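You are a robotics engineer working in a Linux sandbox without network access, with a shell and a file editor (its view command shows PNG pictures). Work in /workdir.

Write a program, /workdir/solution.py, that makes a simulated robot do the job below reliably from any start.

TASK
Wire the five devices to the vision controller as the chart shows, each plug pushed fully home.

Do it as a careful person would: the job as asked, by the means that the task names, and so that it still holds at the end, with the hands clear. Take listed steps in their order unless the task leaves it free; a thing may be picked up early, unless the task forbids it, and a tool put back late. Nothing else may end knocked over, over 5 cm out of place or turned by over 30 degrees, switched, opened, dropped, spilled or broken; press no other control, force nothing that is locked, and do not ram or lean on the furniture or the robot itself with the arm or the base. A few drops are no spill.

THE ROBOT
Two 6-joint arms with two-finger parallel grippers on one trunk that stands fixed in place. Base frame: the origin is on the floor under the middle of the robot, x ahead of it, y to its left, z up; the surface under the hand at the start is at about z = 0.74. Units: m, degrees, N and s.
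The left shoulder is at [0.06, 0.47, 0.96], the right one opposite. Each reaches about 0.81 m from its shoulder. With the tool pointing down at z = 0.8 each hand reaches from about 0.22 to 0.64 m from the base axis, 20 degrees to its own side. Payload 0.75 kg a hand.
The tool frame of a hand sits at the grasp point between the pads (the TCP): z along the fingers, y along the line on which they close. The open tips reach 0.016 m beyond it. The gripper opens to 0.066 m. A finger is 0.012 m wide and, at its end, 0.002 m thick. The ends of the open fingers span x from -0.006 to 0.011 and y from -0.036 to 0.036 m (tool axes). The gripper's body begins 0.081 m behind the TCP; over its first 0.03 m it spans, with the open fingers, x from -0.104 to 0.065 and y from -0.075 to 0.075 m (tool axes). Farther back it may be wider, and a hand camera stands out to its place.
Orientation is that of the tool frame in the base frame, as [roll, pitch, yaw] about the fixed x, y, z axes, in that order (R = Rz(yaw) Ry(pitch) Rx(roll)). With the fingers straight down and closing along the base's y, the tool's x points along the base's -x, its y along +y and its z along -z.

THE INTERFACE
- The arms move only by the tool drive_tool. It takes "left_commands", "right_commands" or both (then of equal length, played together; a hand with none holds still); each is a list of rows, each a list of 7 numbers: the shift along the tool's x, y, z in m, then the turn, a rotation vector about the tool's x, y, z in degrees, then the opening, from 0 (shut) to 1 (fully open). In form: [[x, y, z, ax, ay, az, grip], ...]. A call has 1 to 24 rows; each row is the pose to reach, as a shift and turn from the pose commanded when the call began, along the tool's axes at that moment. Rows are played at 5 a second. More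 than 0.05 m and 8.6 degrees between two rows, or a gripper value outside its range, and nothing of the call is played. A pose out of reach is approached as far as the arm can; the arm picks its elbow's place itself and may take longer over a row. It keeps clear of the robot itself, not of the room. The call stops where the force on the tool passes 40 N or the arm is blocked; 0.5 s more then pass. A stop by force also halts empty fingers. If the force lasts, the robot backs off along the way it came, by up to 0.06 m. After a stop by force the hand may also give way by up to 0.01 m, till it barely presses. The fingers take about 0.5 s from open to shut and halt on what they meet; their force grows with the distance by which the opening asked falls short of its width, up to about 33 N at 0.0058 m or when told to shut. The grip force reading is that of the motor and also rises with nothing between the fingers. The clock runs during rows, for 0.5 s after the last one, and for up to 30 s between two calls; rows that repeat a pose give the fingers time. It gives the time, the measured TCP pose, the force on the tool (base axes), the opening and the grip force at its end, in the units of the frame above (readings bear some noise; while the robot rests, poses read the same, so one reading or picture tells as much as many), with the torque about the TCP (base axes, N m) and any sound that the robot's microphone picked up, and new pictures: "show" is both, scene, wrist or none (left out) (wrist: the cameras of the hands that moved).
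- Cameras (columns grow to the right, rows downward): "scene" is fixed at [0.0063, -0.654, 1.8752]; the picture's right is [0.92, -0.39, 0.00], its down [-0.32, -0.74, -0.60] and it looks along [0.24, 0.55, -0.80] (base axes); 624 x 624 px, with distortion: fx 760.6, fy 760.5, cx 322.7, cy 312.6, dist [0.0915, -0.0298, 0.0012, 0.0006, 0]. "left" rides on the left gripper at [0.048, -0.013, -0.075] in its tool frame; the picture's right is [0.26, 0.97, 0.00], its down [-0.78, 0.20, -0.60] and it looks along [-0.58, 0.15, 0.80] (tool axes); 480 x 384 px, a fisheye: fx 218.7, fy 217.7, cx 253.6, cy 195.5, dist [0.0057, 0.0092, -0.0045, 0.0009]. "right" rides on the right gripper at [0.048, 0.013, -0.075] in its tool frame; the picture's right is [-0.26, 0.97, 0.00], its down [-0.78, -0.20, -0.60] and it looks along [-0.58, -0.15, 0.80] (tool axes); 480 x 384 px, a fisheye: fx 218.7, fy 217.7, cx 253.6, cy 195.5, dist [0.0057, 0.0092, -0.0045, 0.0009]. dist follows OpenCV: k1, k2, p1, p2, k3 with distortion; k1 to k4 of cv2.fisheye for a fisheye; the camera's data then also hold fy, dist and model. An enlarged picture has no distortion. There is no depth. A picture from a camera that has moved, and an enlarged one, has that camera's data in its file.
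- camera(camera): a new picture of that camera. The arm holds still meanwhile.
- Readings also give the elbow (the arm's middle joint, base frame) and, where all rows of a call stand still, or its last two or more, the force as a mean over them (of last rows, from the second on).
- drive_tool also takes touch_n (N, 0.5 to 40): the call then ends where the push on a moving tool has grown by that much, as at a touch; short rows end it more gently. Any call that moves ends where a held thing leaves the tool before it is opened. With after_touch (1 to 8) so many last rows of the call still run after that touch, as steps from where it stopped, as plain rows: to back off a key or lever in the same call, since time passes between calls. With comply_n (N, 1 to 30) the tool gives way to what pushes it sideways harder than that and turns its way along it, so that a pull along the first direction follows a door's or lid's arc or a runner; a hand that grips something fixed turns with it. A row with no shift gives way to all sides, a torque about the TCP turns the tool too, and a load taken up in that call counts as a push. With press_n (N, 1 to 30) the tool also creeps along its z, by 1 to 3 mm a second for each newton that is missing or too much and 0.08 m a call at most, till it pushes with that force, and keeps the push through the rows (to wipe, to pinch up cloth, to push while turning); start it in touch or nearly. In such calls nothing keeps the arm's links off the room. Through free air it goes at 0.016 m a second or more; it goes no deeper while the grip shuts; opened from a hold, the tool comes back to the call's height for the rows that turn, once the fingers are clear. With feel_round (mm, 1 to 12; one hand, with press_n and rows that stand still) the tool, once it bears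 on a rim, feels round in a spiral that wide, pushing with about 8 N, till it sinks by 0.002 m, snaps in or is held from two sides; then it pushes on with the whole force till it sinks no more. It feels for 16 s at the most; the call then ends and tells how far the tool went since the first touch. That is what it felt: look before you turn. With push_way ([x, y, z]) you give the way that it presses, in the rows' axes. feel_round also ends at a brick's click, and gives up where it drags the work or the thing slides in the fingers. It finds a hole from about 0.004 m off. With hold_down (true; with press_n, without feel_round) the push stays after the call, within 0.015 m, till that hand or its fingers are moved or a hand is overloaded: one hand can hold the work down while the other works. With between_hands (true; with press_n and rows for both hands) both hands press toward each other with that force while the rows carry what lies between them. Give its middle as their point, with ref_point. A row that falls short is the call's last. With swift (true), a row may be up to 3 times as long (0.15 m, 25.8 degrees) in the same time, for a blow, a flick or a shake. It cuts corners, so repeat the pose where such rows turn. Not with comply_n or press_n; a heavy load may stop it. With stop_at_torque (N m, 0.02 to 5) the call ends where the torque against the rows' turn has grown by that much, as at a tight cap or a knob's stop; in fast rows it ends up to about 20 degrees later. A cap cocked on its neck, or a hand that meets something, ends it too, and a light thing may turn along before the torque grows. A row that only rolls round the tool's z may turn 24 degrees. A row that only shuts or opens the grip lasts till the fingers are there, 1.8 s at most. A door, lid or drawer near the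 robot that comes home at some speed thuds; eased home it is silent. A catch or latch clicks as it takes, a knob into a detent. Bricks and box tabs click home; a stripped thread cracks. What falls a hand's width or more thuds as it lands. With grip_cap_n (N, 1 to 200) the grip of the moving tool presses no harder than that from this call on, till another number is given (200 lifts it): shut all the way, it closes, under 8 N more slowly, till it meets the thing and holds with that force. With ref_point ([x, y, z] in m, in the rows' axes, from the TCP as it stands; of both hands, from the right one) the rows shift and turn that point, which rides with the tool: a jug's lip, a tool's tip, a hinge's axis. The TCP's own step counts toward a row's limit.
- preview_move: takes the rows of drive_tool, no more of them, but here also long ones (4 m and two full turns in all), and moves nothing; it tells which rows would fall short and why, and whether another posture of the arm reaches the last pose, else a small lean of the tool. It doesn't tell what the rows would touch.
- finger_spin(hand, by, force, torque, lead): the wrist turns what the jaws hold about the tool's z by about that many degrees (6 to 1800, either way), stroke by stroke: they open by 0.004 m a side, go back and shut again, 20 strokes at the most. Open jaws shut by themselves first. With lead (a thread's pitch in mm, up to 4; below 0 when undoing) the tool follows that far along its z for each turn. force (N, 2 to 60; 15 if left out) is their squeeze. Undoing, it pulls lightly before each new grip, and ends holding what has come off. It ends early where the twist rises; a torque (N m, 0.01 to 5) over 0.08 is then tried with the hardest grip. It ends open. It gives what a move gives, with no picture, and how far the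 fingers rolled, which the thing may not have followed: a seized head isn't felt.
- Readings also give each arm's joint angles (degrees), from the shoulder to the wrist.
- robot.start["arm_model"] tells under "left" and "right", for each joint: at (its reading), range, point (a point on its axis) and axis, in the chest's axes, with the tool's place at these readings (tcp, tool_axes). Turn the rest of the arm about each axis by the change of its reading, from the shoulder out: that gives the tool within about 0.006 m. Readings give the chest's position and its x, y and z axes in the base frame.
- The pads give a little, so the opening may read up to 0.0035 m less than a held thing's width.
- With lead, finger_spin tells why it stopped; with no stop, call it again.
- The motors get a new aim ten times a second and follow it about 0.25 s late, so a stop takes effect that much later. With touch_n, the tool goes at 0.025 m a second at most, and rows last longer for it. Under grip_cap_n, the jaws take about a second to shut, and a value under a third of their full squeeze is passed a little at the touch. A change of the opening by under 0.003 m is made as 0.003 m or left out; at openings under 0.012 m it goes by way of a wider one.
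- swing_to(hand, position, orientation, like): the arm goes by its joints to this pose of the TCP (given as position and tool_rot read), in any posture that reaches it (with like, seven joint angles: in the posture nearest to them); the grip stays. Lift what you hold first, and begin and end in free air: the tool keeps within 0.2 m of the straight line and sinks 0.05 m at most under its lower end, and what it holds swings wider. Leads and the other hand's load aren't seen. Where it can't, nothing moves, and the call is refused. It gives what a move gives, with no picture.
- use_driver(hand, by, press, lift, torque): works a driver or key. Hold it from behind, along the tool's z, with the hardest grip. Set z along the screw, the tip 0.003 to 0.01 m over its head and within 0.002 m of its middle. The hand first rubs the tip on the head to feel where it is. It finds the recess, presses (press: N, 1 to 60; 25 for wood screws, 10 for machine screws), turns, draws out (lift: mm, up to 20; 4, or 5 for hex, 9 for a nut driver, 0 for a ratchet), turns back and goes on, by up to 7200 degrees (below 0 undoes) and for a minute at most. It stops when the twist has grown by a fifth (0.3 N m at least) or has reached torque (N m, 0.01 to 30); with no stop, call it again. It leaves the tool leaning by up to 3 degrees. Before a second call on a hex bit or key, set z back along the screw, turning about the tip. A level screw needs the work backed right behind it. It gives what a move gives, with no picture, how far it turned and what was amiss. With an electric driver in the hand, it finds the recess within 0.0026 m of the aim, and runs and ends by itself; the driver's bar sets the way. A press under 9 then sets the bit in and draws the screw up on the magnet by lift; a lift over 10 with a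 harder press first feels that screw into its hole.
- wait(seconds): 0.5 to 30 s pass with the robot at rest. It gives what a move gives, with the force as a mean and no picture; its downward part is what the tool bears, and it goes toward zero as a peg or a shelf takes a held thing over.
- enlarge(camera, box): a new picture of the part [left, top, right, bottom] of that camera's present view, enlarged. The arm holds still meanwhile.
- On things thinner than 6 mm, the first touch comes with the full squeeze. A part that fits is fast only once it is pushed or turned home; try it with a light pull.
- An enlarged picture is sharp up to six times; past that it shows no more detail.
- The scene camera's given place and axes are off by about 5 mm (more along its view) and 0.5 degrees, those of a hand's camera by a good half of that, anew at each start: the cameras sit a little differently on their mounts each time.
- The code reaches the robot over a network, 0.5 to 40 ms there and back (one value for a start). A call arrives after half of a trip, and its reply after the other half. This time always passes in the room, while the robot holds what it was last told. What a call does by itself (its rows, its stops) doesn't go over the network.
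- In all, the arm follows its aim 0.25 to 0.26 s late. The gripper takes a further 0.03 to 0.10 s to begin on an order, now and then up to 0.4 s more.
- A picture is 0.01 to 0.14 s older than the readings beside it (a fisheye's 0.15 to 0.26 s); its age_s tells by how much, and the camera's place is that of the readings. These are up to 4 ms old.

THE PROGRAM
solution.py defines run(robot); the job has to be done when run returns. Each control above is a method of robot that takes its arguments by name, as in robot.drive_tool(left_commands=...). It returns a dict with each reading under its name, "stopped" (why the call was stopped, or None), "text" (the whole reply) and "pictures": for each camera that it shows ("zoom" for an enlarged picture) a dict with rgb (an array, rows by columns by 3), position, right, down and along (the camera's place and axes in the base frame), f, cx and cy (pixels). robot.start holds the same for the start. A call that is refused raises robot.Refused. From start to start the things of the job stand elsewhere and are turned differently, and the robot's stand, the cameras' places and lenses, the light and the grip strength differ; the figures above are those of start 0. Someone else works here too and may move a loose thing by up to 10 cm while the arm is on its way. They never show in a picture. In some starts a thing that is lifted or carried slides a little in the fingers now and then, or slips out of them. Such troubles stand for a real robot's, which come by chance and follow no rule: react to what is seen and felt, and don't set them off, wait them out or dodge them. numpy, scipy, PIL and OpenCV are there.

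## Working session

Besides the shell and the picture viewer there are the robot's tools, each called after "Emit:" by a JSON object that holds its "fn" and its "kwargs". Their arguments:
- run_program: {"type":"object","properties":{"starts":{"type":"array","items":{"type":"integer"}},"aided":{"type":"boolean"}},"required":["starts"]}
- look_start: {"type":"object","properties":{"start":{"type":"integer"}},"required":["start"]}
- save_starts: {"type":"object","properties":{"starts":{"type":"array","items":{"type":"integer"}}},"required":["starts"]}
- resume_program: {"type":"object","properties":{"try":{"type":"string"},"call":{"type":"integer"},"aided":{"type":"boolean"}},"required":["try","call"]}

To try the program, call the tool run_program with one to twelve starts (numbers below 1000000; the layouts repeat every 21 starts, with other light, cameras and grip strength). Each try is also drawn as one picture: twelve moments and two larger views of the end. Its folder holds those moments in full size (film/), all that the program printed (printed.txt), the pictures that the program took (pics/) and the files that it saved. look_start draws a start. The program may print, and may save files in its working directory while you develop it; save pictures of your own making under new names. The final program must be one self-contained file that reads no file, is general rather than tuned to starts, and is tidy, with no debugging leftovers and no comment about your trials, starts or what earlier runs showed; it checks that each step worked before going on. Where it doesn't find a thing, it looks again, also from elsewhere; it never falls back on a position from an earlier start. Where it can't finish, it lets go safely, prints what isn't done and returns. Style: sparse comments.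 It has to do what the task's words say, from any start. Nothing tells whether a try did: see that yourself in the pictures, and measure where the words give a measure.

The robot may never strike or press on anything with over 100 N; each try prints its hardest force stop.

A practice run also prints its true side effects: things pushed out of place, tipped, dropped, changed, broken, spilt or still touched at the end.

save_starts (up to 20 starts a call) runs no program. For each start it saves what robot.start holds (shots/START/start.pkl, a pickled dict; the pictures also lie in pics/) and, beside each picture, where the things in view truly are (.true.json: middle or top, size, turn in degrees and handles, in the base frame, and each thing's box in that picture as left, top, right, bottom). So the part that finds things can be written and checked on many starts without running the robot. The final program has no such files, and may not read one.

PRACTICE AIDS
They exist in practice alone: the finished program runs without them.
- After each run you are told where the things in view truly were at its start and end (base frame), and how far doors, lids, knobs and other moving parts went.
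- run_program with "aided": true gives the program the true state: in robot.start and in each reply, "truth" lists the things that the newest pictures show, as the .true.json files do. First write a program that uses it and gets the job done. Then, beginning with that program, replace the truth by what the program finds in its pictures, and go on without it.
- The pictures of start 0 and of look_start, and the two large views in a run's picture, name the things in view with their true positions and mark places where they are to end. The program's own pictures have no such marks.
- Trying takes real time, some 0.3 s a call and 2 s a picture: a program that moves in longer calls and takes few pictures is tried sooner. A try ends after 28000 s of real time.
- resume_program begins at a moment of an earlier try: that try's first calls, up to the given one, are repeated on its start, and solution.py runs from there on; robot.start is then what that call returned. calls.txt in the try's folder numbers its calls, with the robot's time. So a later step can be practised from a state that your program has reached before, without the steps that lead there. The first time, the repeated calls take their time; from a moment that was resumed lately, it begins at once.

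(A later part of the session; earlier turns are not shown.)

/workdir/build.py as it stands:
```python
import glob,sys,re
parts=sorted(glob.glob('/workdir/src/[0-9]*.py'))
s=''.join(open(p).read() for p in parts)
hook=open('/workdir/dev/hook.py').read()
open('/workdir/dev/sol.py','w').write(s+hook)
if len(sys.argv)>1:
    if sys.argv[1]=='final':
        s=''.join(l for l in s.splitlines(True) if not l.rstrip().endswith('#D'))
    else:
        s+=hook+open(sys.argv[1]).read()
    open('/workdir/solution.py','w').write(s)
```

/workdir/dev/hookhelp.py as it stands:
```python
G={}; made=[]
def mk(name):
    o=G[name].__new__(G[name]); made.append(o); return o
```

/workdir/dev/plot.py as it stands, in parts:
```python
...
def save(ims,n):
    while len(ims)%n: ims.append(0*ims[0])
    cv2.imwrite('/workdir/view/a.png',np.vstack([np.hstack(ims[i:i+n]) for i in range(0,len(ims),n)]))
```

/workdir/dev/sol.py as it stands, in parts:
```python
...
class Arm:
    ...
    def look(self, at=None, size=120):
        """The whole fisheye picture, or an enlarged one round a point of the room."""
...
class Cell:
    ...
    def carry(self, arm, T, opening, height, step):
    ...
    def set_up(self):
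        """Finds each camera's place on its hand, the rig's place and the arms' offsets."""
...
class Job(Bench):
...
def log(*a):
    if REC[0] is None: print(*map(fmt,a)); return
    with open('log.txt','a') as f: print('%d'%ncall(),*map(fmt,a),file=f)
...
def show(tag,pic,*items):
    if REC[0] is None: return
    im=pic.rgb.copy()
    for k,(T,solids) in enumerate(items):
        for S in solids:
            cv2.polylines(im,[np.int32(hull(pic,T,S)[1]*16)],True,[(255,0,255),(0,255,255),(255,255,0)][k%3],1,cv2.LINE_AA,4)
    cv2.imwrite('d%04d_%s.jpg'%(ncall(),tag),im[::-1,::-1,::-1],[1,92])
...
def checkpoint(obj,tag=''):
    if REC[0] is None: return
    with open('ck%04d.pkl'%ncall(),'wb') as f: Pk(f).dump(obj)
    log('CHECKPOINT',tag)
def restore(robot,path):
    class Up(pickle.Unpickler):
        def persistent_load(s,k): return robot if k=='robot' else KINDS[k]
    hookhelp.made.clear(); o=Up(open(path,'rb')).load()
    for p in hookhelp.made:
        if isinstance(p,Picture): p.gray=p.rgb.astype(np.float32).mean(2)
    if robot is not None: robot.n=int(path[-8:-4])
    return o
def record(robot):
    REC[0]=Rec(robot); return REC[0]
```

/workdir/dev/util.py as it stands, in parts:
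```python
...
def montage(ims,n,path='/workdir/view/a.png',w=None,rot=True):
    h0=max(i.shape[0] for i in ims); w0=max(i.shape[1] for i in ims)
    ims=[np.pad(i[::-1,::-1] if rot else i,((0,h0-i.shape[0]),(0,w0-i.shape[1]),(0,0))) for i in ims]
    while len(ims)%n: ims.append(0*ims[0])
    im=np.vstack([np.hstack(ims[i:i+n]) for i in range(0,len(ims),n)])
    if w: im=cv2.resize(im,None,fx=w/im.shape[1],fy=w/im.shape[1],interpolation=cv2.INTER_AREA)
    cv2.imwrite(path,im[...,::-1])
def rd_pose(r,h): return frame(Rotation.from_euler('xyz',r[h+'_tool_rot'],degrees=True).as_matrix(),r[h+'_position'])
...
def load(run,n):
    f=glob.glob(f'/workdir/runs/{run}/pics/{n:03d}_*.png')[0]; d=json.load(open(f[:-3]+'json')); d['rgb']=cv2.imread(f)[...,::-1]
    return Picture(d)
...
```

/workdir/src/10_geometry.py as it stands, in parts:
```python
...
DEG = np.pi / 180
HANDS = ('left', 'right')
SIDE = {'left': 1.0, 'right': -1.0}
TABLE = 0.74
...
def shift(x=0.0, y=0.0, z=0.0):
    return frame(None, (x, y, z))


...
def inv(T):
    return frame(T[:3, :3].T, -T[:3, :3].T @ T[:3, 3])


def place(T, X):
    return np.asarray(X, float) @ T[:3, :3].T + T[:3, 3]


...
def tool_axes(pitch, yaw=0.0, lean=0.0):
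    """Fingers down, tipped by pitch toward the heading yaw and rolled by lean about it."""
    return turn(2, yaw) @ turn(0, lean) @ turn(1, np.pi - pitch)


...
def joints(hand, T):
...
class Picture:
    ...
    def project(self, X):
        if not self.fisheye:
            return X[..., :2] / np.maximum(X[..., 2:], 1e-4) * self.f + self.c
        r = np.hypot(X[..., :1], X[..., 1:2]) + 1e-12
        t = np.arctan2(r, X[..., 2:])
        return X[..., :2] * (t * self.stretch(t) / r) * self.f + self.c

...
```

View /workdir/view/a.png

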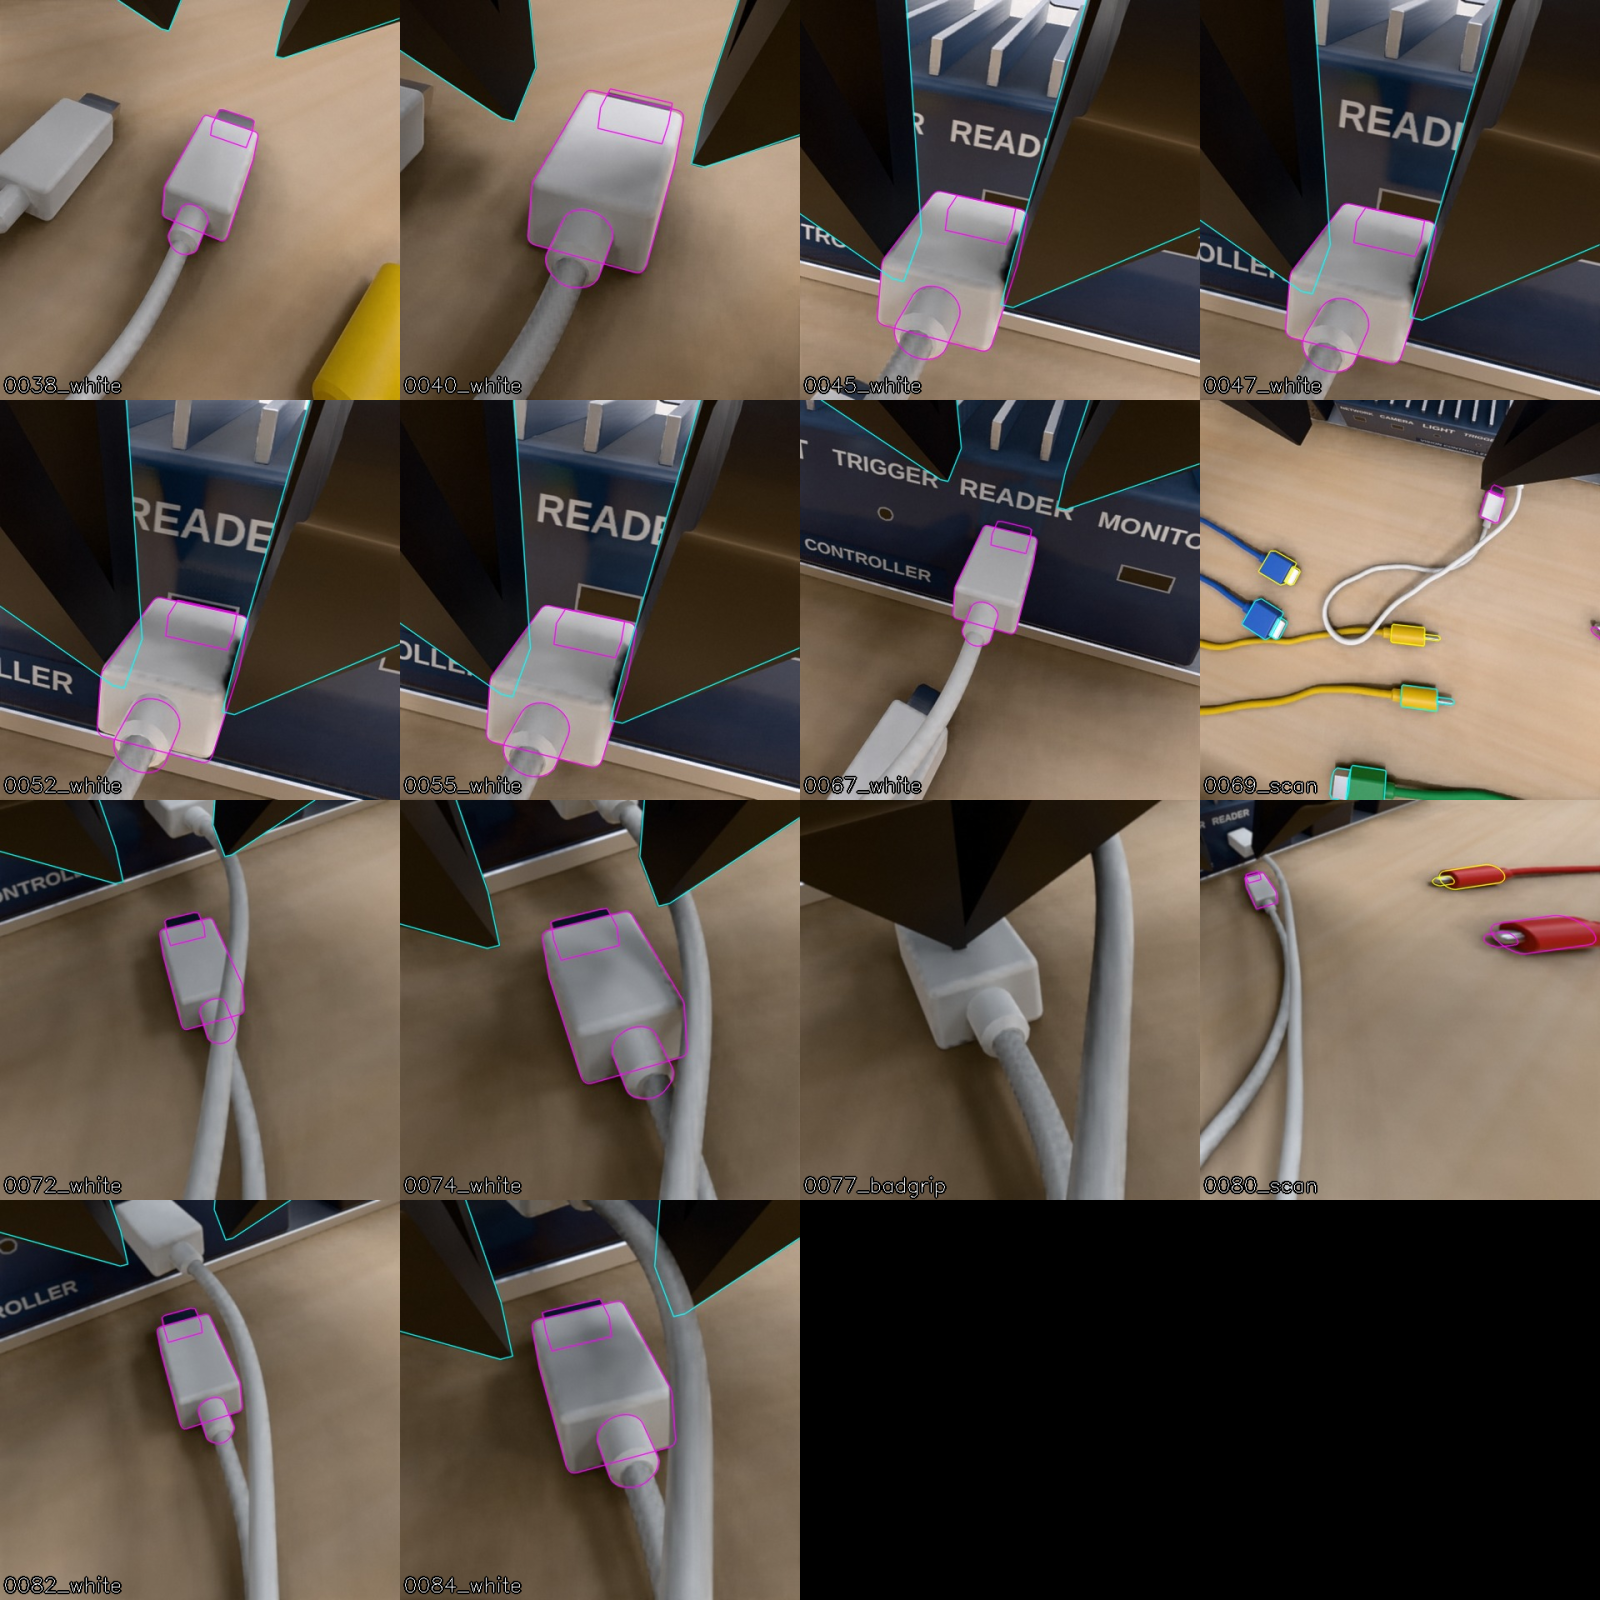

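```bash
cd /workdir; ls shots | tr '\n' ' '; cat > dev/t10.py <<'E'
from util import *
import os
for d in sorted(glob.glob('/workdir/shots/*'),key=lambda d:int(os.path.basename(d))):
    s=pickle.load(open(d+'/start.pkl','rb')); p=s['pictures']['scene']
    t=json.load(open(glob.glob(d+'/pics/*scene.true.json')[0]))
    th=t if isinstance(t,list) else t.get('things',t)
    pl=[(x['name'][0],np.round(np.array(x.get('middle',x.get('top')))[:2]*1000).astype(int).tolist(),round(x.get('turn',0) if np.isscalar(x.get('turn',0)) else 0)) for x in th if 'plug' in x['name']]
    print(os.path.basename(d),np.array(p['position']),np.array(p['along']),round(p['f']),' '.join('%s%d,%d'%(a,*b) for a,b,c in sorted(pl)))
print(th[0])
E
cd dev; python3 t10.py
```

```text
0 1 10 11 12 13 14 15 16 17 18 19 2 3 4 5 6 7 8 9 Traceback (most recent call last):
  File "/workdir/dev/t10.py", line 7, in <module>
    pl=[(x['name'][0],np.round(np.array(x.get('middle',x.get('top')))[:2]*1000).astype(int).tolist(),round(x.get('turn',0) if np.isscalar(x.get('turn',0)) else 0)) for x in th if 'plug' in x['name']]
                               ~~~~~~~~~~~~~~~~~~~~~~~~~~~~~~~~~~~~~~^^^^
IndexError: too many indices for array: array is 0-dimensional, but 1 were indexed
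```

```bash
cd /workdir; head -c 900 shots/0/pics/*scene.true.json; echo; cat > dev/t10.py <<'E'
from util import *
import os
for d in sorted(glob.glob('/workdir/shots/*'),key=lambda d:int(os.path.basename(d))):
    s=pickle.load(open(d+'/start.pkl','rb')); p=s['pictures']['scene']
    t=json.load(open(glob.glob(d+'/pics/*scene.true.json')[0]))
    th=t if isinstance(t,list) else t.get('things',t)
    pl=[(x['name'][0],[int(v*1000) for v in [x[k] for k in x if k not in('name',) and isinstance(x[k],list)][0][:2]]) for x in th if 'plug' in x['name']]
    print(os.path.basename(d),np.array(p['position']),np.array(p['along']),round(p['f']),' '.join('%s%d,%d'%(a,*b) for a,b in sorted(pl)))
E
cd dev; python3 t10.py
```

```text
{"time_s": 0.0, "things": [{"name": "green lead", "centre": [0.24, -0.104, 0.743], "corners": [[0.283, -0.237, 0.742], [0.233, 0.048, 0.747], [0.189, 0.052, 0.747], [0.244, -0.238, 0.742]], "top_z": 0.747, "box": [254, 362, 374, 507]}, {"name": "green plug", "centre": [0.185, 0.074, 0.747], "size": [0.015, 0.014, 0.049], "yaw": 11.0, "tilt": 90, "foot_top_z": [0.74, 0.754], "box": [246, 352, 254, 369]}, {"name": "green plug", "centre": [0.229, 0.07, 0.747], "size": [0.015, 0.014, 0.049], "yaw": 11.0, "tilt": 90, "foot_top_z": [0.74, 0.754], "box": [260, 342, 279, 364]}, {"name": "red lead", "centre": [0.327, -0.289, 0.743], "corners": [[0.399, -0.171, 0.746], [0.365, -0.144, 0.746], [0.26, -0.391, 0.742], [0.3, -0.408, 0.742]], "top_z": 0.747, "box": [391, 426, 441, 603]}, {"name": "red plug", "centre": [0.373, -0.124, 0.746], "size": [0.013, 0.013, 0.048], "yaw": -23.0, "tilt": 90, "foo
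0 [ 0.01 -0.65  1.88] [ 0.24  0.55 -0.8 ] 761 b305,197 b348,201 g185,74 g229,70 r373,-124 r407,-151 w381,65 w407,100 y291,37 y330,57
1 [0.08 0.78 1.41] [ 0.28 -0.78 -0.56] 558 b291,137 b334,141 g208,-106 g251,-114 r323,-3 r363,-21 w458,80 w501,80 y204,60 y247,51
2 [ 0.33 -0.55  1.55] [ 0.04  0.66 -0.75] 592 b325,158 b363,179 g294,50 g338,52 r372,-120 r449,-61 w392,97 w433,103 y195,131 y236,120
3 [0.28 0.72 1.47] [ 0.11 -0.72 -0.68] 583 b410,25 b453,34 g194,-82 g236,-67 r462,-198 r505,-210 w451,-40 w493,-53 y303,-13 y340,10
4 [ 0.21 -0.73  1.41] [ 0.17  0.79 -0.59] 463 b317,77 b358,90 g332,2 g370,-17 r433,26 r476,3 w448,128 w484,152 y212,197 y255,205
5 [0.14 0.69 1.57] [ 0.18 -0.68 -0.71] 647 b319,12 b365,26 g221,-77 g265,-84 r383,-60 r427,-61 w449,15 w479,43 y189,93 y232,82
6 [0.05 0.81 1.38] [ 0.33 -0.79 -0.52] 549 b306,83 b350,87 g239,-66 g279,-85 r352,-68 r388,-93 w432,59 w468,82 y200,109 y243,115
7 [0.23 0.72 1.5 ] [ 0.18 -0.71 -0.68] 539 b396,13 b437,30 g206,-120 g247,-134 r307,-13 r350,-18 w436,104 w479,98 y204,138 y245,123
8 [ 0.35 -0.77  1.37] [ 0.05  0.81 -0.58] 535 b283,56 b322,76 g212,-84 g257,-81 r367,-147 r395,-157 w444,46 w474,76 y308,-7 y349,-23
9 [ 0.06 -1.09  2.15] [ 0.18  0.62 -0.76] 842 b320,127 b356,151 g251,-128 g295,-128 r372,-208 r415,-201 w451,88 w494,83 y324,12 y367,6
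10 [-0.    0.43  1.65] [ 0.32 -0.45 -0.83] 551 b302,141 b346,139 g246,-160 g289,-154 r367,-217 r412,-232 w451,9 w487,32 y289,3 y332,-2
11 [0.35 0.81 1.37] [-0.05 -0.82 -0.57] 483 b237,7 b281,22 g188,-88 g232,-86 r451,-143 r494,-137 w404,113 w435,144 y353,17 y393,34
12 [ 0.12 -0.65  1.51] [ 0.25  0.65 -0.72] 500 b322,135 b357,161 g267,-70 g305,-93 r408,-186 r445,-209 w437,-27 w474,-3 y328,-19 y360,11
13 [ 0.29 -0.73  1.44] [ 0.1   0.75 -0.66] 621 b320,157 b360,174 g220,-144 g264,-149 r396,-146 r440,-146 w408,-15 w451,-6 y233,148 y272,167
14 [0.28 0.82 1.42] [ 0.15 -0.8  -0.59] 697 b345,63 b387,51 g250,-87 g290,-70 r434,46 r473,30 w444,161 w486,174 y231,155 y275,157
15 [-0.02  0.81  1.41] [ 0.39 -0.73 -0.56] 525 b292,115 b334,115 g263,-22 g302,-41 r407,-63 r434,-97 w427,70 w464,93 y339,31 y379,50
16 [0.16 0.82 1.42] [ 0.18 -0.8  -0.57] 556 b288,14 b329,27 g364,-73 g406,-58 r390,-219 r433,-209 w445,46 w488,40 y205,68 y249,46
17 [ 0.28 -0.61  1.58] [ 0.08  0.64 -0.77] 484 b278,86 b323,78 g232,-84 g274,-72 r434,-132 r478,-129 w354,13 w391,33 y222,6 y268,2
18 [-0.21  0.48  1.54] [ 0.54 -0.52 -0.67] 527 b280,42 b317,65 g201,-94 g244,-89 r349,-99 r390,-116 w380,42 w417,62 y189,25 y232,24
19 [0.26 0.57 1.63] [ 0.12 -0.55 -0.83] 539 b269,-17 b309,-34 g230,-167 g274,-163 r406,-171 r449,-180 w459,196 w498,216 y319,209 y363,214
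```

```bash
cd /workdir; grep -l "feel_round" dev/*.py runs/*/solution.py; grep -h -i "feel\|press_n" runs/*/calls.txt | head; cat dev/rec.py; grep -E "^[0-9]+ (at|near|touch|push|relax|down|close|held|face) " runs/014_start1/log.txt | sed -n '3,75p' | cut -c1-120 | grep -E " (at|touch|push) "
```

```text
import pickle,numpy as np
class Rec:
    def __init__(s,robot):
        s.r=robot; s.start=robot.start; s.Refused=robot.Refused; s.log=[]; s.n=0
    def __getattr__(s,name):
        f=getattr(s.r,name)
        def g(**kw):
            r=f(**kw); s.n+=1
            s.log.append((s.n,name,kw,{k:v for k,v in r.items() if k!='pictures'},list(r.get('pictures') or {})))
            return r
        return g
    def save(s): pickle.dump(s.log,open('log.pkl','wb'))
115 at [-6.1 -1.4 0.6 -0.3 -0.3 -0.1] F [-4.6 2.6 1.6] w 11.8
116 at [-2.8 0.3 0.3 -0.1 -0.0 0.1] F [-5.7 2.7 0.9] w 11.8
117 touch [3.1 0.5 -0.1 0.1 0.4 0.0] F [-8.0 2.1 0.7] w 11.8
118 push 6 [5.9 0.6 0.2 0.1 0.2 0.1] F [-13.6 3.3 3.1] w 11.8
119 push 9 [7.0 0.5 -0.0 0.2 0.5 -0.0] F [-18.8 3.2 4.1] w 11.8
120 push 12 [10.8 0.6 -0.0 0.3 0.3 0.2] F [-14.8 1.7 -1.3] w 11.8
140 at [-7.5 -0.0 -1.2 -0.0 0.1 -0.0] F [-4.8 5.8 1.5] w 11.8
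141 at [-2.4 -0.6 0.7 -0.3 0.0 -0.0] F [-5.7 8.0 1.0] w 11.8
142 touch [2.8 0.3 0.1 0.1 -0.1 -0.1] F [-10.1 10.0 2.9] w 11.8
143 push 6 [6.4 0.6 -0.1 0.1 0.2 0.5] F [-17.5 12.2 5.6] w 11.8
144 push 9 [10.9 0.6 -0.1 0.0 0.1 -0.2] F [-14.6 5.6 1.2] w 11.8
217 at [-6.7 -1.2 0.3 -0.0 -0.1 0.0] F [-5.6 4.3 2.2] w 11.4
218 at [-1.2 -0.1 -0.5 0.1 -0.1 -0.0] F [-4.5 3.7 1.8] w 11.4
219 touch [2.7 0.1 0.4 -0.1 0.1 -0.1] F [-6.9 4.2 0.8] w 11.4
220 push 6 [8.0 0.1 0.6 0.1 0.1 0.0] F [-7.0 0.7 -0.8] w 11.4
221 push 9 [10.4 -0.2 0.2 0.1 0.4 0.1] F [-19.6 5.8 4.5] w 11.4
222 push 12 [14.1 0.1 0.2 0.0 0.0 0.1] F [-16.0 2.2 0.8] w 11.4
259 at [-6.1 0.2 1.4 0.2 -0.3 -0.0] F [-5.2 -6.1 2.5] w 11.4
260 at [-2.2 0.2 0.1 -0.0 0.1 -0.0] F [-5.9 -8.3 1.8] w 11.4
261 touch [2.7 -0.5 -0.3 0.1 0.1 0.0] F [-10.3 -9.3 3.6] w 11.4
```

```bash
cd /workdir; cat > dev/e6.py <<'E'


def run(robot):
    robot=record(robot); t=time.time()
    try:
        job=Job(robot)
        if job.set_up():
            checkpoint(job)
            out={}
            for arm in job.arms.values():
                s=SIDE[arm.hand]
                job.carry(arm, shift(0.35, 0.22*s, 1.12) @ tool_axes(-6*DEG, 15*DEG*s), 0.066, 0.9, 0.048)
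            for arm in job.arms.values():
                s=SIDE[arm.hand]
                for k,(y,size) in enumerate(((0.16,220),(0.42,220))):
                    pic=arm.look([0.35,y*s,TABLE],size); out[arm.hand,k]=(pic,arm.camera,arm.wood); show('over',pic)
                pic=arm.look(); out[arm.hand,2]=(pic,arm.camera,arm.wood); show('over',pic)
            job.out=out; checkpoint(job)
    finally:
        robot.save(); log('END real',time.time()-t,'cpu',time.process_time())
E
python3 build.py dev/e6.py; cd dev; python3 - <<'E'
from util import *
s=pickle.load(open('/workdir/shots/0/start.pkl','rb'))
for h in HANDS:
    pic=Picture(s['pictures'][h]); m=inv(rd_pose(s,h))@pic.pose; sg=SIDE[h]
    for yaw in (15,-15):
        T=shift(0.35,0.22*sg,1.12)@tool_axes(-6*DEG,yaw*DEG*sg); C=T@m
        print(h,yaw,C[:3,3],C[:3,2],np.degrees(joints(h,T)),[pic.project(place(inv(C),[x,y*sg,TABLE])).astype(int).tolist() for x in (0.175,0.53) for y in (-0.08,0.16,0.4)], pic.project(place(inv(m),[0,0.033,0.016])), pic.project(place(inv(m),[0,-0.033,0.016])))
E
```

```text
left 15 [0.32 0.2  1.2 ] [ 0.43  0.27 -0.86] [-38.26   8.55  67.79  -5.03 107.19 -54.6 ] [[163, -27], [266, 12], [361, 77], [102, 116], [187, 156], [276, 199]] [318.46 180.41] [186.02 149.83]
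left -15 [0.31 0.22 1.2 ] [ 0.51  0.02 -0.86] [-39.47  10.05  65.74  -2.64 109.66 -25.24] [[110, 37], [217, 16], [337, 23], [132, 179], [224, 176], [324, 175]] [318.46 180.41] [186.02 149.83]
right 15 [ 0.31 -0.2   1.2 ] [ 0.43 -0.27 -0.86] [ 38.26   8.55  67.79   5.03 107.19  54.6 ] [[343, -26], [241, 13], [146, 77], [405, 116], [319, 156], [230, 199]] [319.83 150.21] [190.15 179.87]
right -15 [ 0.31 -0.22  1.2 ] [ 0.51 -0.02 -0.86] [ 39.47  10.05  65.74   2.64 109.66  25.24] [[396, 37], [289, 17], [170, 23], [374, 180], [283, 176], [183, 175]] [319.83 150.21] [190.15 179.87]
```

```bash
cd /workdir; sed -i 's/shift(0.35, 0.22\*s, 1.12) @ tool_axes(-6\*DEG, 15\*DEG\*s), 0.066/shift(0.35, 0.22*s, 1.13) @ tool_axes(-4*DEG, -15*DEG*s), 0.0/' dev/e6.py; grep carry dev/e6.py; python3 build.py dev/e6.py
```

```text
                job.carry(arm, shift(0.35, 0.22*s, 1.13) @ tool_axes(-4*DEG, -15*DEG*s), 0.0, 0.9, 0.048)
```

Emit:
{"fn": "run_program", "kwargs": {"starts": [0,1,2,3,4,5]}}

```text
start 0: the program ran to its end; ended at 69 s after 35 calls; force stops 0; side effects: none; picture: runs/015_start0/film.png
truly, at the start (base frame, m): green lead middle [0.24, -0.104, 0.743]; green plug middle [0.185, 0.074, 0.747], turned 11.0 degrees; green plug middle [0.229, 0.07, 0.747], turned 11.0 degrees; red lead middle [0.327, -0.289, 0.743]; red plug middle [0.373, -0.124, 0.746], turned -23.0 degrees; red plug middle [0.407, -0.151, 0.746], turned -23.0 degrees; yellow lead middle [0.264, 0.194, 0.743]; yellow plug middle [0.291, 0.037, 0.746], turned -170.0 degrees; yellow plug middle [0.33, 0.057, 0.746], turned -170.0 degrees; white lead middle [0.38, 0.204, 0.743]; white plug middle [0.381, 0.065, 0.746], turned -143.0 degrees; white plug middle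 [0.407, 0.1, 0.746], turned -143.0 degrees; blue lead middle [0.353, 0.351, 0.743]; blue plug middle [0.305, 0.197, 0.746], turned 170.0 degrees; blue plug middle [0.348, 0.201, 0.746], turned 170.0 degrees
truly, at the end (base frame, m): green lead middle [0.24, -0.104, 0.743]; green plug middle [0.185, 0.074, 0.747], turned 11.0 degrees; green plug middle [0.229, 0.07, 0.747], turned 11.0 degrees; red lead middle [0.327, -0.289, 0.743]; red plug middle [0.373, -0.124, 0.746], turned -23.0 degrees; red plug middle [0.407, -0.151, 0.746], turned -23.0 degrees; yellow lead middle [0.264, 0.194, 0.743]; yellow plug middle [0.291, 0.037, 0.746], turned -170.0 degrees; yellow plug middle [0.33, 0.057, 0.746], turned -170.0 degrees; white lead middle [0.38, 0.204, 0.743]; white plug middle [0.381, 0.065, 0.746], turned -143.0 degrees; white plug middle [0.407, 0.1, 0.746], turned -143.0 degrees; blue lead middle [0.353, 0.351, 0.743]; blue plug middle [0.305, 0.197, 0.746], turned 170.0 degrees; blue plug middle [0.348, 0.201, 0.746], turned 170.0 degrees

start 1: the program ran to its end; ended at 69 s after 37 calls; force stops 0; side effects: none; picture: runs/015_start1/film.png
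truly, at the start (base frame, m): green lead middle [0.245, -0.289, 0.743]; green plug middle [0.208, -0.106, 0.747], turned 5.0 degrees; green plug middle [0.251, -0.114, 0.747], turned 5.0 degrees; red lead middle [0.32, -0.175, 0.743]; red plug middle [0.323, -0.003, 0.746], turned -8.0 degrees; red plug middle [0.363, -0.021, 0.746], turned -8.0 degrees; yellow lead middle [0.268, 0.204, 0.743]; yellow plug middle [0.204, 0.06, 0.746], turned 153.0 degrees; yellow plug middle [0.247, 0.051, 0.746], turned 153.0 degrees; white lead middle [0.489, 0.211, 0.743]; white plug middle [0.458, 0.08, 0.746], turned 164.0 degrees; white plug middle [0.501, 0.08, 0.746], turned 164.0 degrees; blue lead middle [0.342, 0.291, 0.743]; blue plug middle [0.291, 0.137, 0.746], turned 169.0 degrees; blue plug middle [0.334, 0.141, 0.746], turned 169.0 degrees
truly, at the end (base frame, m): green lead middle [0.245, -0.289, 0.743]; green plug middle [0.208, -0.106, 0.747], turned 5.0 degrees; green plug middle [0.251, -0.114, 0.747], turned 5.0 degrees; red lead middle [0.32, -0.175, 0.743]; red plug middle [0.323, -0.003, 0.746], turned -8.0 degrees; red plug middle [0.363, -0.021, 0.746], turned -8.0 degrees; yellow lead middle [0.268, 0.204, 0.743]; yellow plug middle [0.204, 0.06, 0.746], turned 153.0 degrees; yellow plug middle [0.247, 0.051, 0.746], turned 153.0 degrees; white lead middle [0.489, 0.211, 0.743]; white plug middle [0.458, 0.08, 0.746], turned 164.0 degrees; white plug middle [0.501, 0.08, 0.746], turned 164.0 degrees; blue lead middle [0.342, 0.291, 0.743]; blue plug middle [0.291, 0.137, 0.746], turned 169.0 degrees; blue plug middle [0.334, 0.141, 0.746], turned 169.0 degrees

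start 2: the program ran to its end; ended at 84 s after 37 calls; force stops 0; side effects: none; picture: runs/015_start2/film.png
truly, at the start (base frame, m): green lead middle [0.367, -0.121, 0.743]; green plug middle [0.294, 0.05, 0.747], turned 13.0 degrees; green plug middle [0.338, 0.052, 0.747], turned 16.0 degrees; red lead middle [0.465, -0.219, 0.745]; red plug middle [0.372, -0.12, 0.747], turned -100.0 degrees; red plug middle [0.449, -0.061, 0.747], turned 173.0 degrees; yellow lead middle [0.306, 0.252, 0.744]; yellow plug middle [0.195, 0.131, 0.746], turned 145.0 degrees; yellow plug middle [0.236, 0.12, 0.746], turned 148.0 degrees; white lead middle [0.415, 0.232, 0.744]; white plug middle [0.392, 0.097, 0.746], turned 176.0 degrees; white plug middle [0.433, 0.103, 0.746], turned 178.0 degrees; blue lead middle [0.366, 0.321, 0.745]; blue plug middle [0.325, 0.158, 0.746], turned 166.0 degrees; blue plug middle [0.363, 0.179, 0.746], turned 168.0 degrees
truly, at the end (base frame, m): green lead middle [0.367, -0.121, 0.743]; green plug middle [0.294, 0.05, 0.747], turned 13.0 degrees; green plug middle [0.338, 0.052, 0.747], turned 16.0 degrees; red lead middle [0.465, -0.219, 0.745]; red plug middle [0.372, -0.12, 0.747], turned -100.0 degrees; red plug middle [0.449, -0.061, 0.747], turned 173.0 degrees; yellow lead middle [0.306, 0.252, 0.744]; yellow plug middle [0.195, 0.131, 0.746], turned 145.0 degrees; yellow plug middle [0.236, 0.12, 0.746], turned 148.0 degrees; white lead middle [0.415, 0.232, 0.744]; white plug middle [0.392, 0.097, 0.746], turned 176.0 degrees; white plug middle [0.433, 0.103, 0.746], turned 178.0 degrees; blue lead middle [0.366, 0.321, 0.745]; blue plug middle [0.325, 0.158, 0.746], turned 166.0 degrees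; blue plug middle [0.363, 0.179, 0.746], turned 168.0 degrees

start 3: the program ran to its end; ended at 71 s after 37 calls; force stops 0; side effects: none; picture: runs/015_start3/film.png
truly, at the start (base frame, m): green lead middle [0.32, -0.22, 0.743]; green plug middle [0.194, -0.082, 0.747], turned 36.0 degrees; green plug middle [0.236, -0.067, 0.747], turned 36.0 degrees; red lead middle [0.482, -0.369, 0.743]; red plug middle [0.462, -0.198, 0.746], turned 0.0 degrees; red plug middle [0.505, -0.21, 0.746], turned 0.0 degrees; yellow lead middle [0.276, 0.147, 0.743]; yellow plug middle [0.303, -0.013, 0.746], turned -163.0 degrees; yellow plug middle [0.34, 0.01, 0.746], turned -163.0 degrees; white lead middle [0.487, 0.078, 0.745]; white plug middle [0.451, -0.04, 0.746], turned 146.0 degrees; white plug middle [0.493, -0.053, 0.746], turned 146.0 degrees; blue lead middle [0.441, 0.184, 0.743]; blue plug middle [0.41, 0.025, 0.746], turned 176.0 degrees; blue plug middle [0.453, 0.034, 0.746], turned 176.0 degrees
truly, at the end (base frame, m): green lead middle [0.32, -0.22, 0.743]; green plug middle [0.194, -0.082, 0.747], turned 36.0 degrees; green plug middle [0.236, -0.067, 0.747], turned 36.0 degrees; red lead middle [0.482, -0.369, 0.743]; red plug middle [0.462, -0.198, 0.746], turned 0.0 degrees; red plug middle [0.505, -0.21, 0.746], turned 0.0 degrees; yellow lead middle [0.276, 0.147, 0.743]; yellow plug middle [0.303, -0.013, 0.746], turned -163.0 degrees; yellow plug middle [0.34, 0.01, 0.746], turned -163.0 degrees; white lead middle [0.487, 0.078, 0.745]; white plug middle [0.451, -0.04, 0.746], turned 146.0 degrees; white plug middle [0.493, -0.053, 0.746], turned 146.0 degrees; blue lead middle [0.441, 0.184, 0.743];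 blue plug middle [0.41, 0.025, 0.746], turned 176.0 degrees; blue plug middle [0.453, 0.034, 0.746], turned 176.0 degrees

start 4: the program ran to its end; ended at 75 s after 37 calls; force stops 0; side effects: none; picture: runs/015_start4/film.png
truly, at the start (base frame, m): green lead middle [0.312, -0.182, 0.743]; green plug middle [0.332, 0.002, 0.747], turned -10.0 degrees; green plug middle [0.37, -0.017, 0.747], turned -12.0 degrees; red lead middle [0.431, -0.145, 0.744]; red plug middle [0.433, 0.026, 0.746], turned 180.0 degrees; red plug middle [0.476, 0.003, 0.747], turned 163.0 degrees; yellow lead middle [0.248, 0.355, 0.743]; yellow plug middle [0.212, 0.197, 0.746], turned 174.0 degrees; yellow plug middle [0.255, 0.205, 0.746], turned 174.0 degrees; white lead middle [0.426, 0.266, 0.743]; white plug middle [0.448, 0.128, 0.746], turned -163.0 degrees; white plug middle [0.484, 0.152, 0.746], turned -163.0 degrees; blue lead middle [0.335, 0.238, 0.743]; blue plug middle [0.317, 0.077, 0.746], turned -179.0 degrees; blue plug middle [0.358, 0.09, 0.746], turned -179.0 degrees
truly, at the end (base frame, m): green lead middle [0.312, -0.182, 0.743]; green plug middle [0.332, 0.002, 0.747], turned -10.0 degrees; green plug middle [0.37, -0.017, 0.747], turned -12.0 degrees; red lead middle [0.431, -0.145, 0.744]; red plug middle [0.433, 0.026, 0.746], turned 180.0 degrees; red plug middle [0.476, 0.003, 0.747], turned 163.0 degrees; yellow lead middle [0.248, 0.355, 0.743]; yellow plug middle [0.212, 0.197, 0.746], turned 174.0 degrees; yellow plug middle [0.255, 0.205, 0.746], turned 174.0 degrees; white lead middle [0.426, 0.266, 0.743]; white plug middle [0.448, 0.128, 0.746], turned -163.0 degrees; white plug middle [0.484, 0.152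, 0.746], turned -163.0 degrees; blue lead middle [0.335, 0.238, 0.743]; blue plug middle [0.317, 0.077, 0.746], turned -179.0 degrees; blue plug middle [0.358, 0.09, 0.746], turned -179.0 degrees

start 5: the program ran to its end; ended at 74 s after 37 calls; force stops 0; side effects: none; picture: runs/015_start5/film.png
truly, at the start (base frame, m): green lead middle [0.262, -0.259, 0.743]; green plug middle [0.221, -0.077, 0.747], turned 6.0 degrees; green plug middle [0.265, -0.084, 0.747], turned 6.0 degrees; red lead middle [0.445, -0.22, 0.743]; red plug middle [0.383, -0.06, 0.746], turned 14.0 degrees; red plug middle [0.427, -0.061, 0.746], turned 14.0 degrees; yellow lead middle [0.287, 0.222, 0.743]; yellow plug middle [0.189, 0.093, 0.746], turned 150.0 degrees; yellow plug middle [0.232, 0.082, 0.746], turned 150.0 degrees; white lead middle [0.4, 0.144, 0.744]; white plug middle [0.449, 0.015, 0.746], turned -158.0 degrees; white plug middle [0.479, 0.043, 0.746], turned -149.0 degrees; blue lead middle [0.382, 0.168, 0.745]; blue plug middle [0.319, 0.012, 0.746], turned 166.0 degrees; blue plug middle [0.365, 0.026, 0.746], turned 159.0 degrees
truly, at the end (base frame, m): green lead middle [0.262, -0.259, 0.743]; green plug middle [0.221, -0.077, 0.747], turned 6.0 degrees; green plug middle [0.265, -0.084, 0.747], turned 6.0 degrees; red lead middle [0.445, -0.22, 0.743]; red plug middle [0.383, -0.06, 0.746], turned 14.0 degrees; red plug middle [0.427, -0.061, 0.746], turned 14.0 degrees; yellow lead middle [0.287, 0.222, 0.743]; yellow plug middle [0.189, 0.093, 0.746], turned 150.0 degrees; yellow plug middle [0.232, 0.082, 0.746], turned 150.0 degrees; white lead middle [0.4, 0.144, 0.744]; white plug middle [0.449, 0.015, 0.746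], turned -158.0 degrees; white plug middle [0.479, 0.043, 0.746], turned -149.0 degrees; blue lead middle [0.382, 0.168, 0.745]; blue plug middle [0.319, 0.012, 0.746], turned 166.0 degrees; blue plug middle [0.365, 0.026, 0.746], turned 159.0 degrees
```

```bash
cd /workdir; grep -h -E "END| rig " runs/015*/log.txt | cut -c1-260
```

```text
18 rig [523.1 52.7 782.0 0.0 0.0 -0.2] [array([-0.04,  0.29, -0.12,  2.02, -1.69, -0.28]), array([0., 0., 0., 0., 0., 0.])] [2.6 1.3 1.5 6.2 4.2]
27 rig [518.1 47.4 782.0 0.0 0.0 -0.9] [array([-0.71,  0.27, -0.09,  2.02, -1.69, -0.29]), array([-2.15,  0.05, -0.53,  3.55,  2.77, -0.59])] [2.5 1.3 1.5 6.2 4.2 3.2 1.2 4.5 6.9]
35 END real 135 cpu 27.2
18 rig [518.2 2.4 782.0 0.0 0.0 -0.3] [array([ 0.05,  0.64, -0.64,  1.82,  0.41, -0.15]), array([0., 0., 0., 0., 0., 0.])] [2.7 0.8 1.1 6.8 4.2]
29 rig [517.1 0.8 782.0 0.0 0.0 -0.1] [array([-0.2 ,  0.72, -0.78,  1.8 ,  0.62, -0.43]), array([-0.47,  1.02, -0.9 , -0.71,  1.41, -1.82])] [2.2 1.0 0.8 7.9 4.2 5.1 1.6 2.2 4.2 5.9]
37 END real 101 cpu 26.6
18 rig [508.6 98.8 782.0 0.0 0.0 -0.5] [array([ 0.  ,  0.16, -0.23,  0.16,  1.93, -1.5 ]), array([0., 0., 0., 0., 0., 0.])] [2.9 0.7 1.2 5.5 4.8]
29 rig [518.3 110.9 782.0 0.0 0.0 1.1] [array([ 1.52,  0.17, -0.24,  0.16,  1.96, -1.54]), array([-0.14,  0.65, -0.69,  2.  , -2.68, -0.28])] [2.8 0.6 1.2 5.6 4.8 2.4 1.2 2.6]
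37 END real 129 cpu 42.8
18 rig [540.0 13.3 782.0 0.0 0.0 1.0] [array([-0.27,  0.57, -0.69,  5.69, -3.04,  1.54]), array([0., 0., 0., 0., 0., 0.])] [3.6 1.1 1.5 5.8 4.0]
29 rig [525.1 -2.2 782.0 0.0 0.0 -0.6] [array([-2.2 ,  0.62, -0.79,  5.68, -2.84,  1.24]), array([-1.52,  0.6 , -0.52,  1.54, -0.24, -0.15])] [3.0 1.2 1.1 6.7 4.4 3.4 1.5 1.9 3.1 5.6]
37 END real 138 cpu 27.1
18 rig [525.0 5.4 782.0 0.0 0.0 0.3] [array([-0.08,  0.71, -0.55,  3.46, -0.81, -2.4 ]), array([0., 0., 0., 0., 0., 0.])] [4.3 1.7 1.6 5.5 2.8]
29 rig [520.1 -0.1 782.0 0.0 0.0 0.0] [array([-0.82,  0.8 , -0.68,  3.46, -0.56, -2.79]), array([ 0.64,  1.19, -0.97, -3.95,  0.16, -0.91])] [3.9 1.9 1.1 6.5 3.4 6.4 1.9 2.6 5.0 6.5]
37 END real 140 cpu 29.6
18 rig [515.7 -1.3 782.0 0.0 0.0 -0.7] [array([ 0.13,  0.6 , -0.27,  1.38, -0.13,  1.34]), array([0., 0., 0., 0., 0., 0.])] [5.3 2.1 1.6 5.0 4.0]
29 rig [519.7 2.1 782.0 0.0 0.0 0.1] [array([ 0.49,  0.66, -0.37,  1.4 ,  0.08,  0.98]), array([ 0.26,  0.46, -0.35, -1.45, -0.87, -1.66])] [5.1 2.1 1.2 6.2 4.1 3.7 1.4 1.4 3.7 4.9]
37 END real 140 cpu 29.4
```

```bash
cd /workdir/dev; cat > t11.py <<'E'
from util import *
ims=[]
for k in (0,2):
    job=restore(None,sorted(glob.glob(f'/workdir/runs/015_start{k}/ck*'))[-1])
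    for key in (('left',1),('left',0),('right',0),('right',1)): ims.append(job.out[key][0].rgb[::-1,::-1][::-1,::-1])
montage(ims,4,w=1600)
E
python3 t11.py
```

```text
(no output)
```

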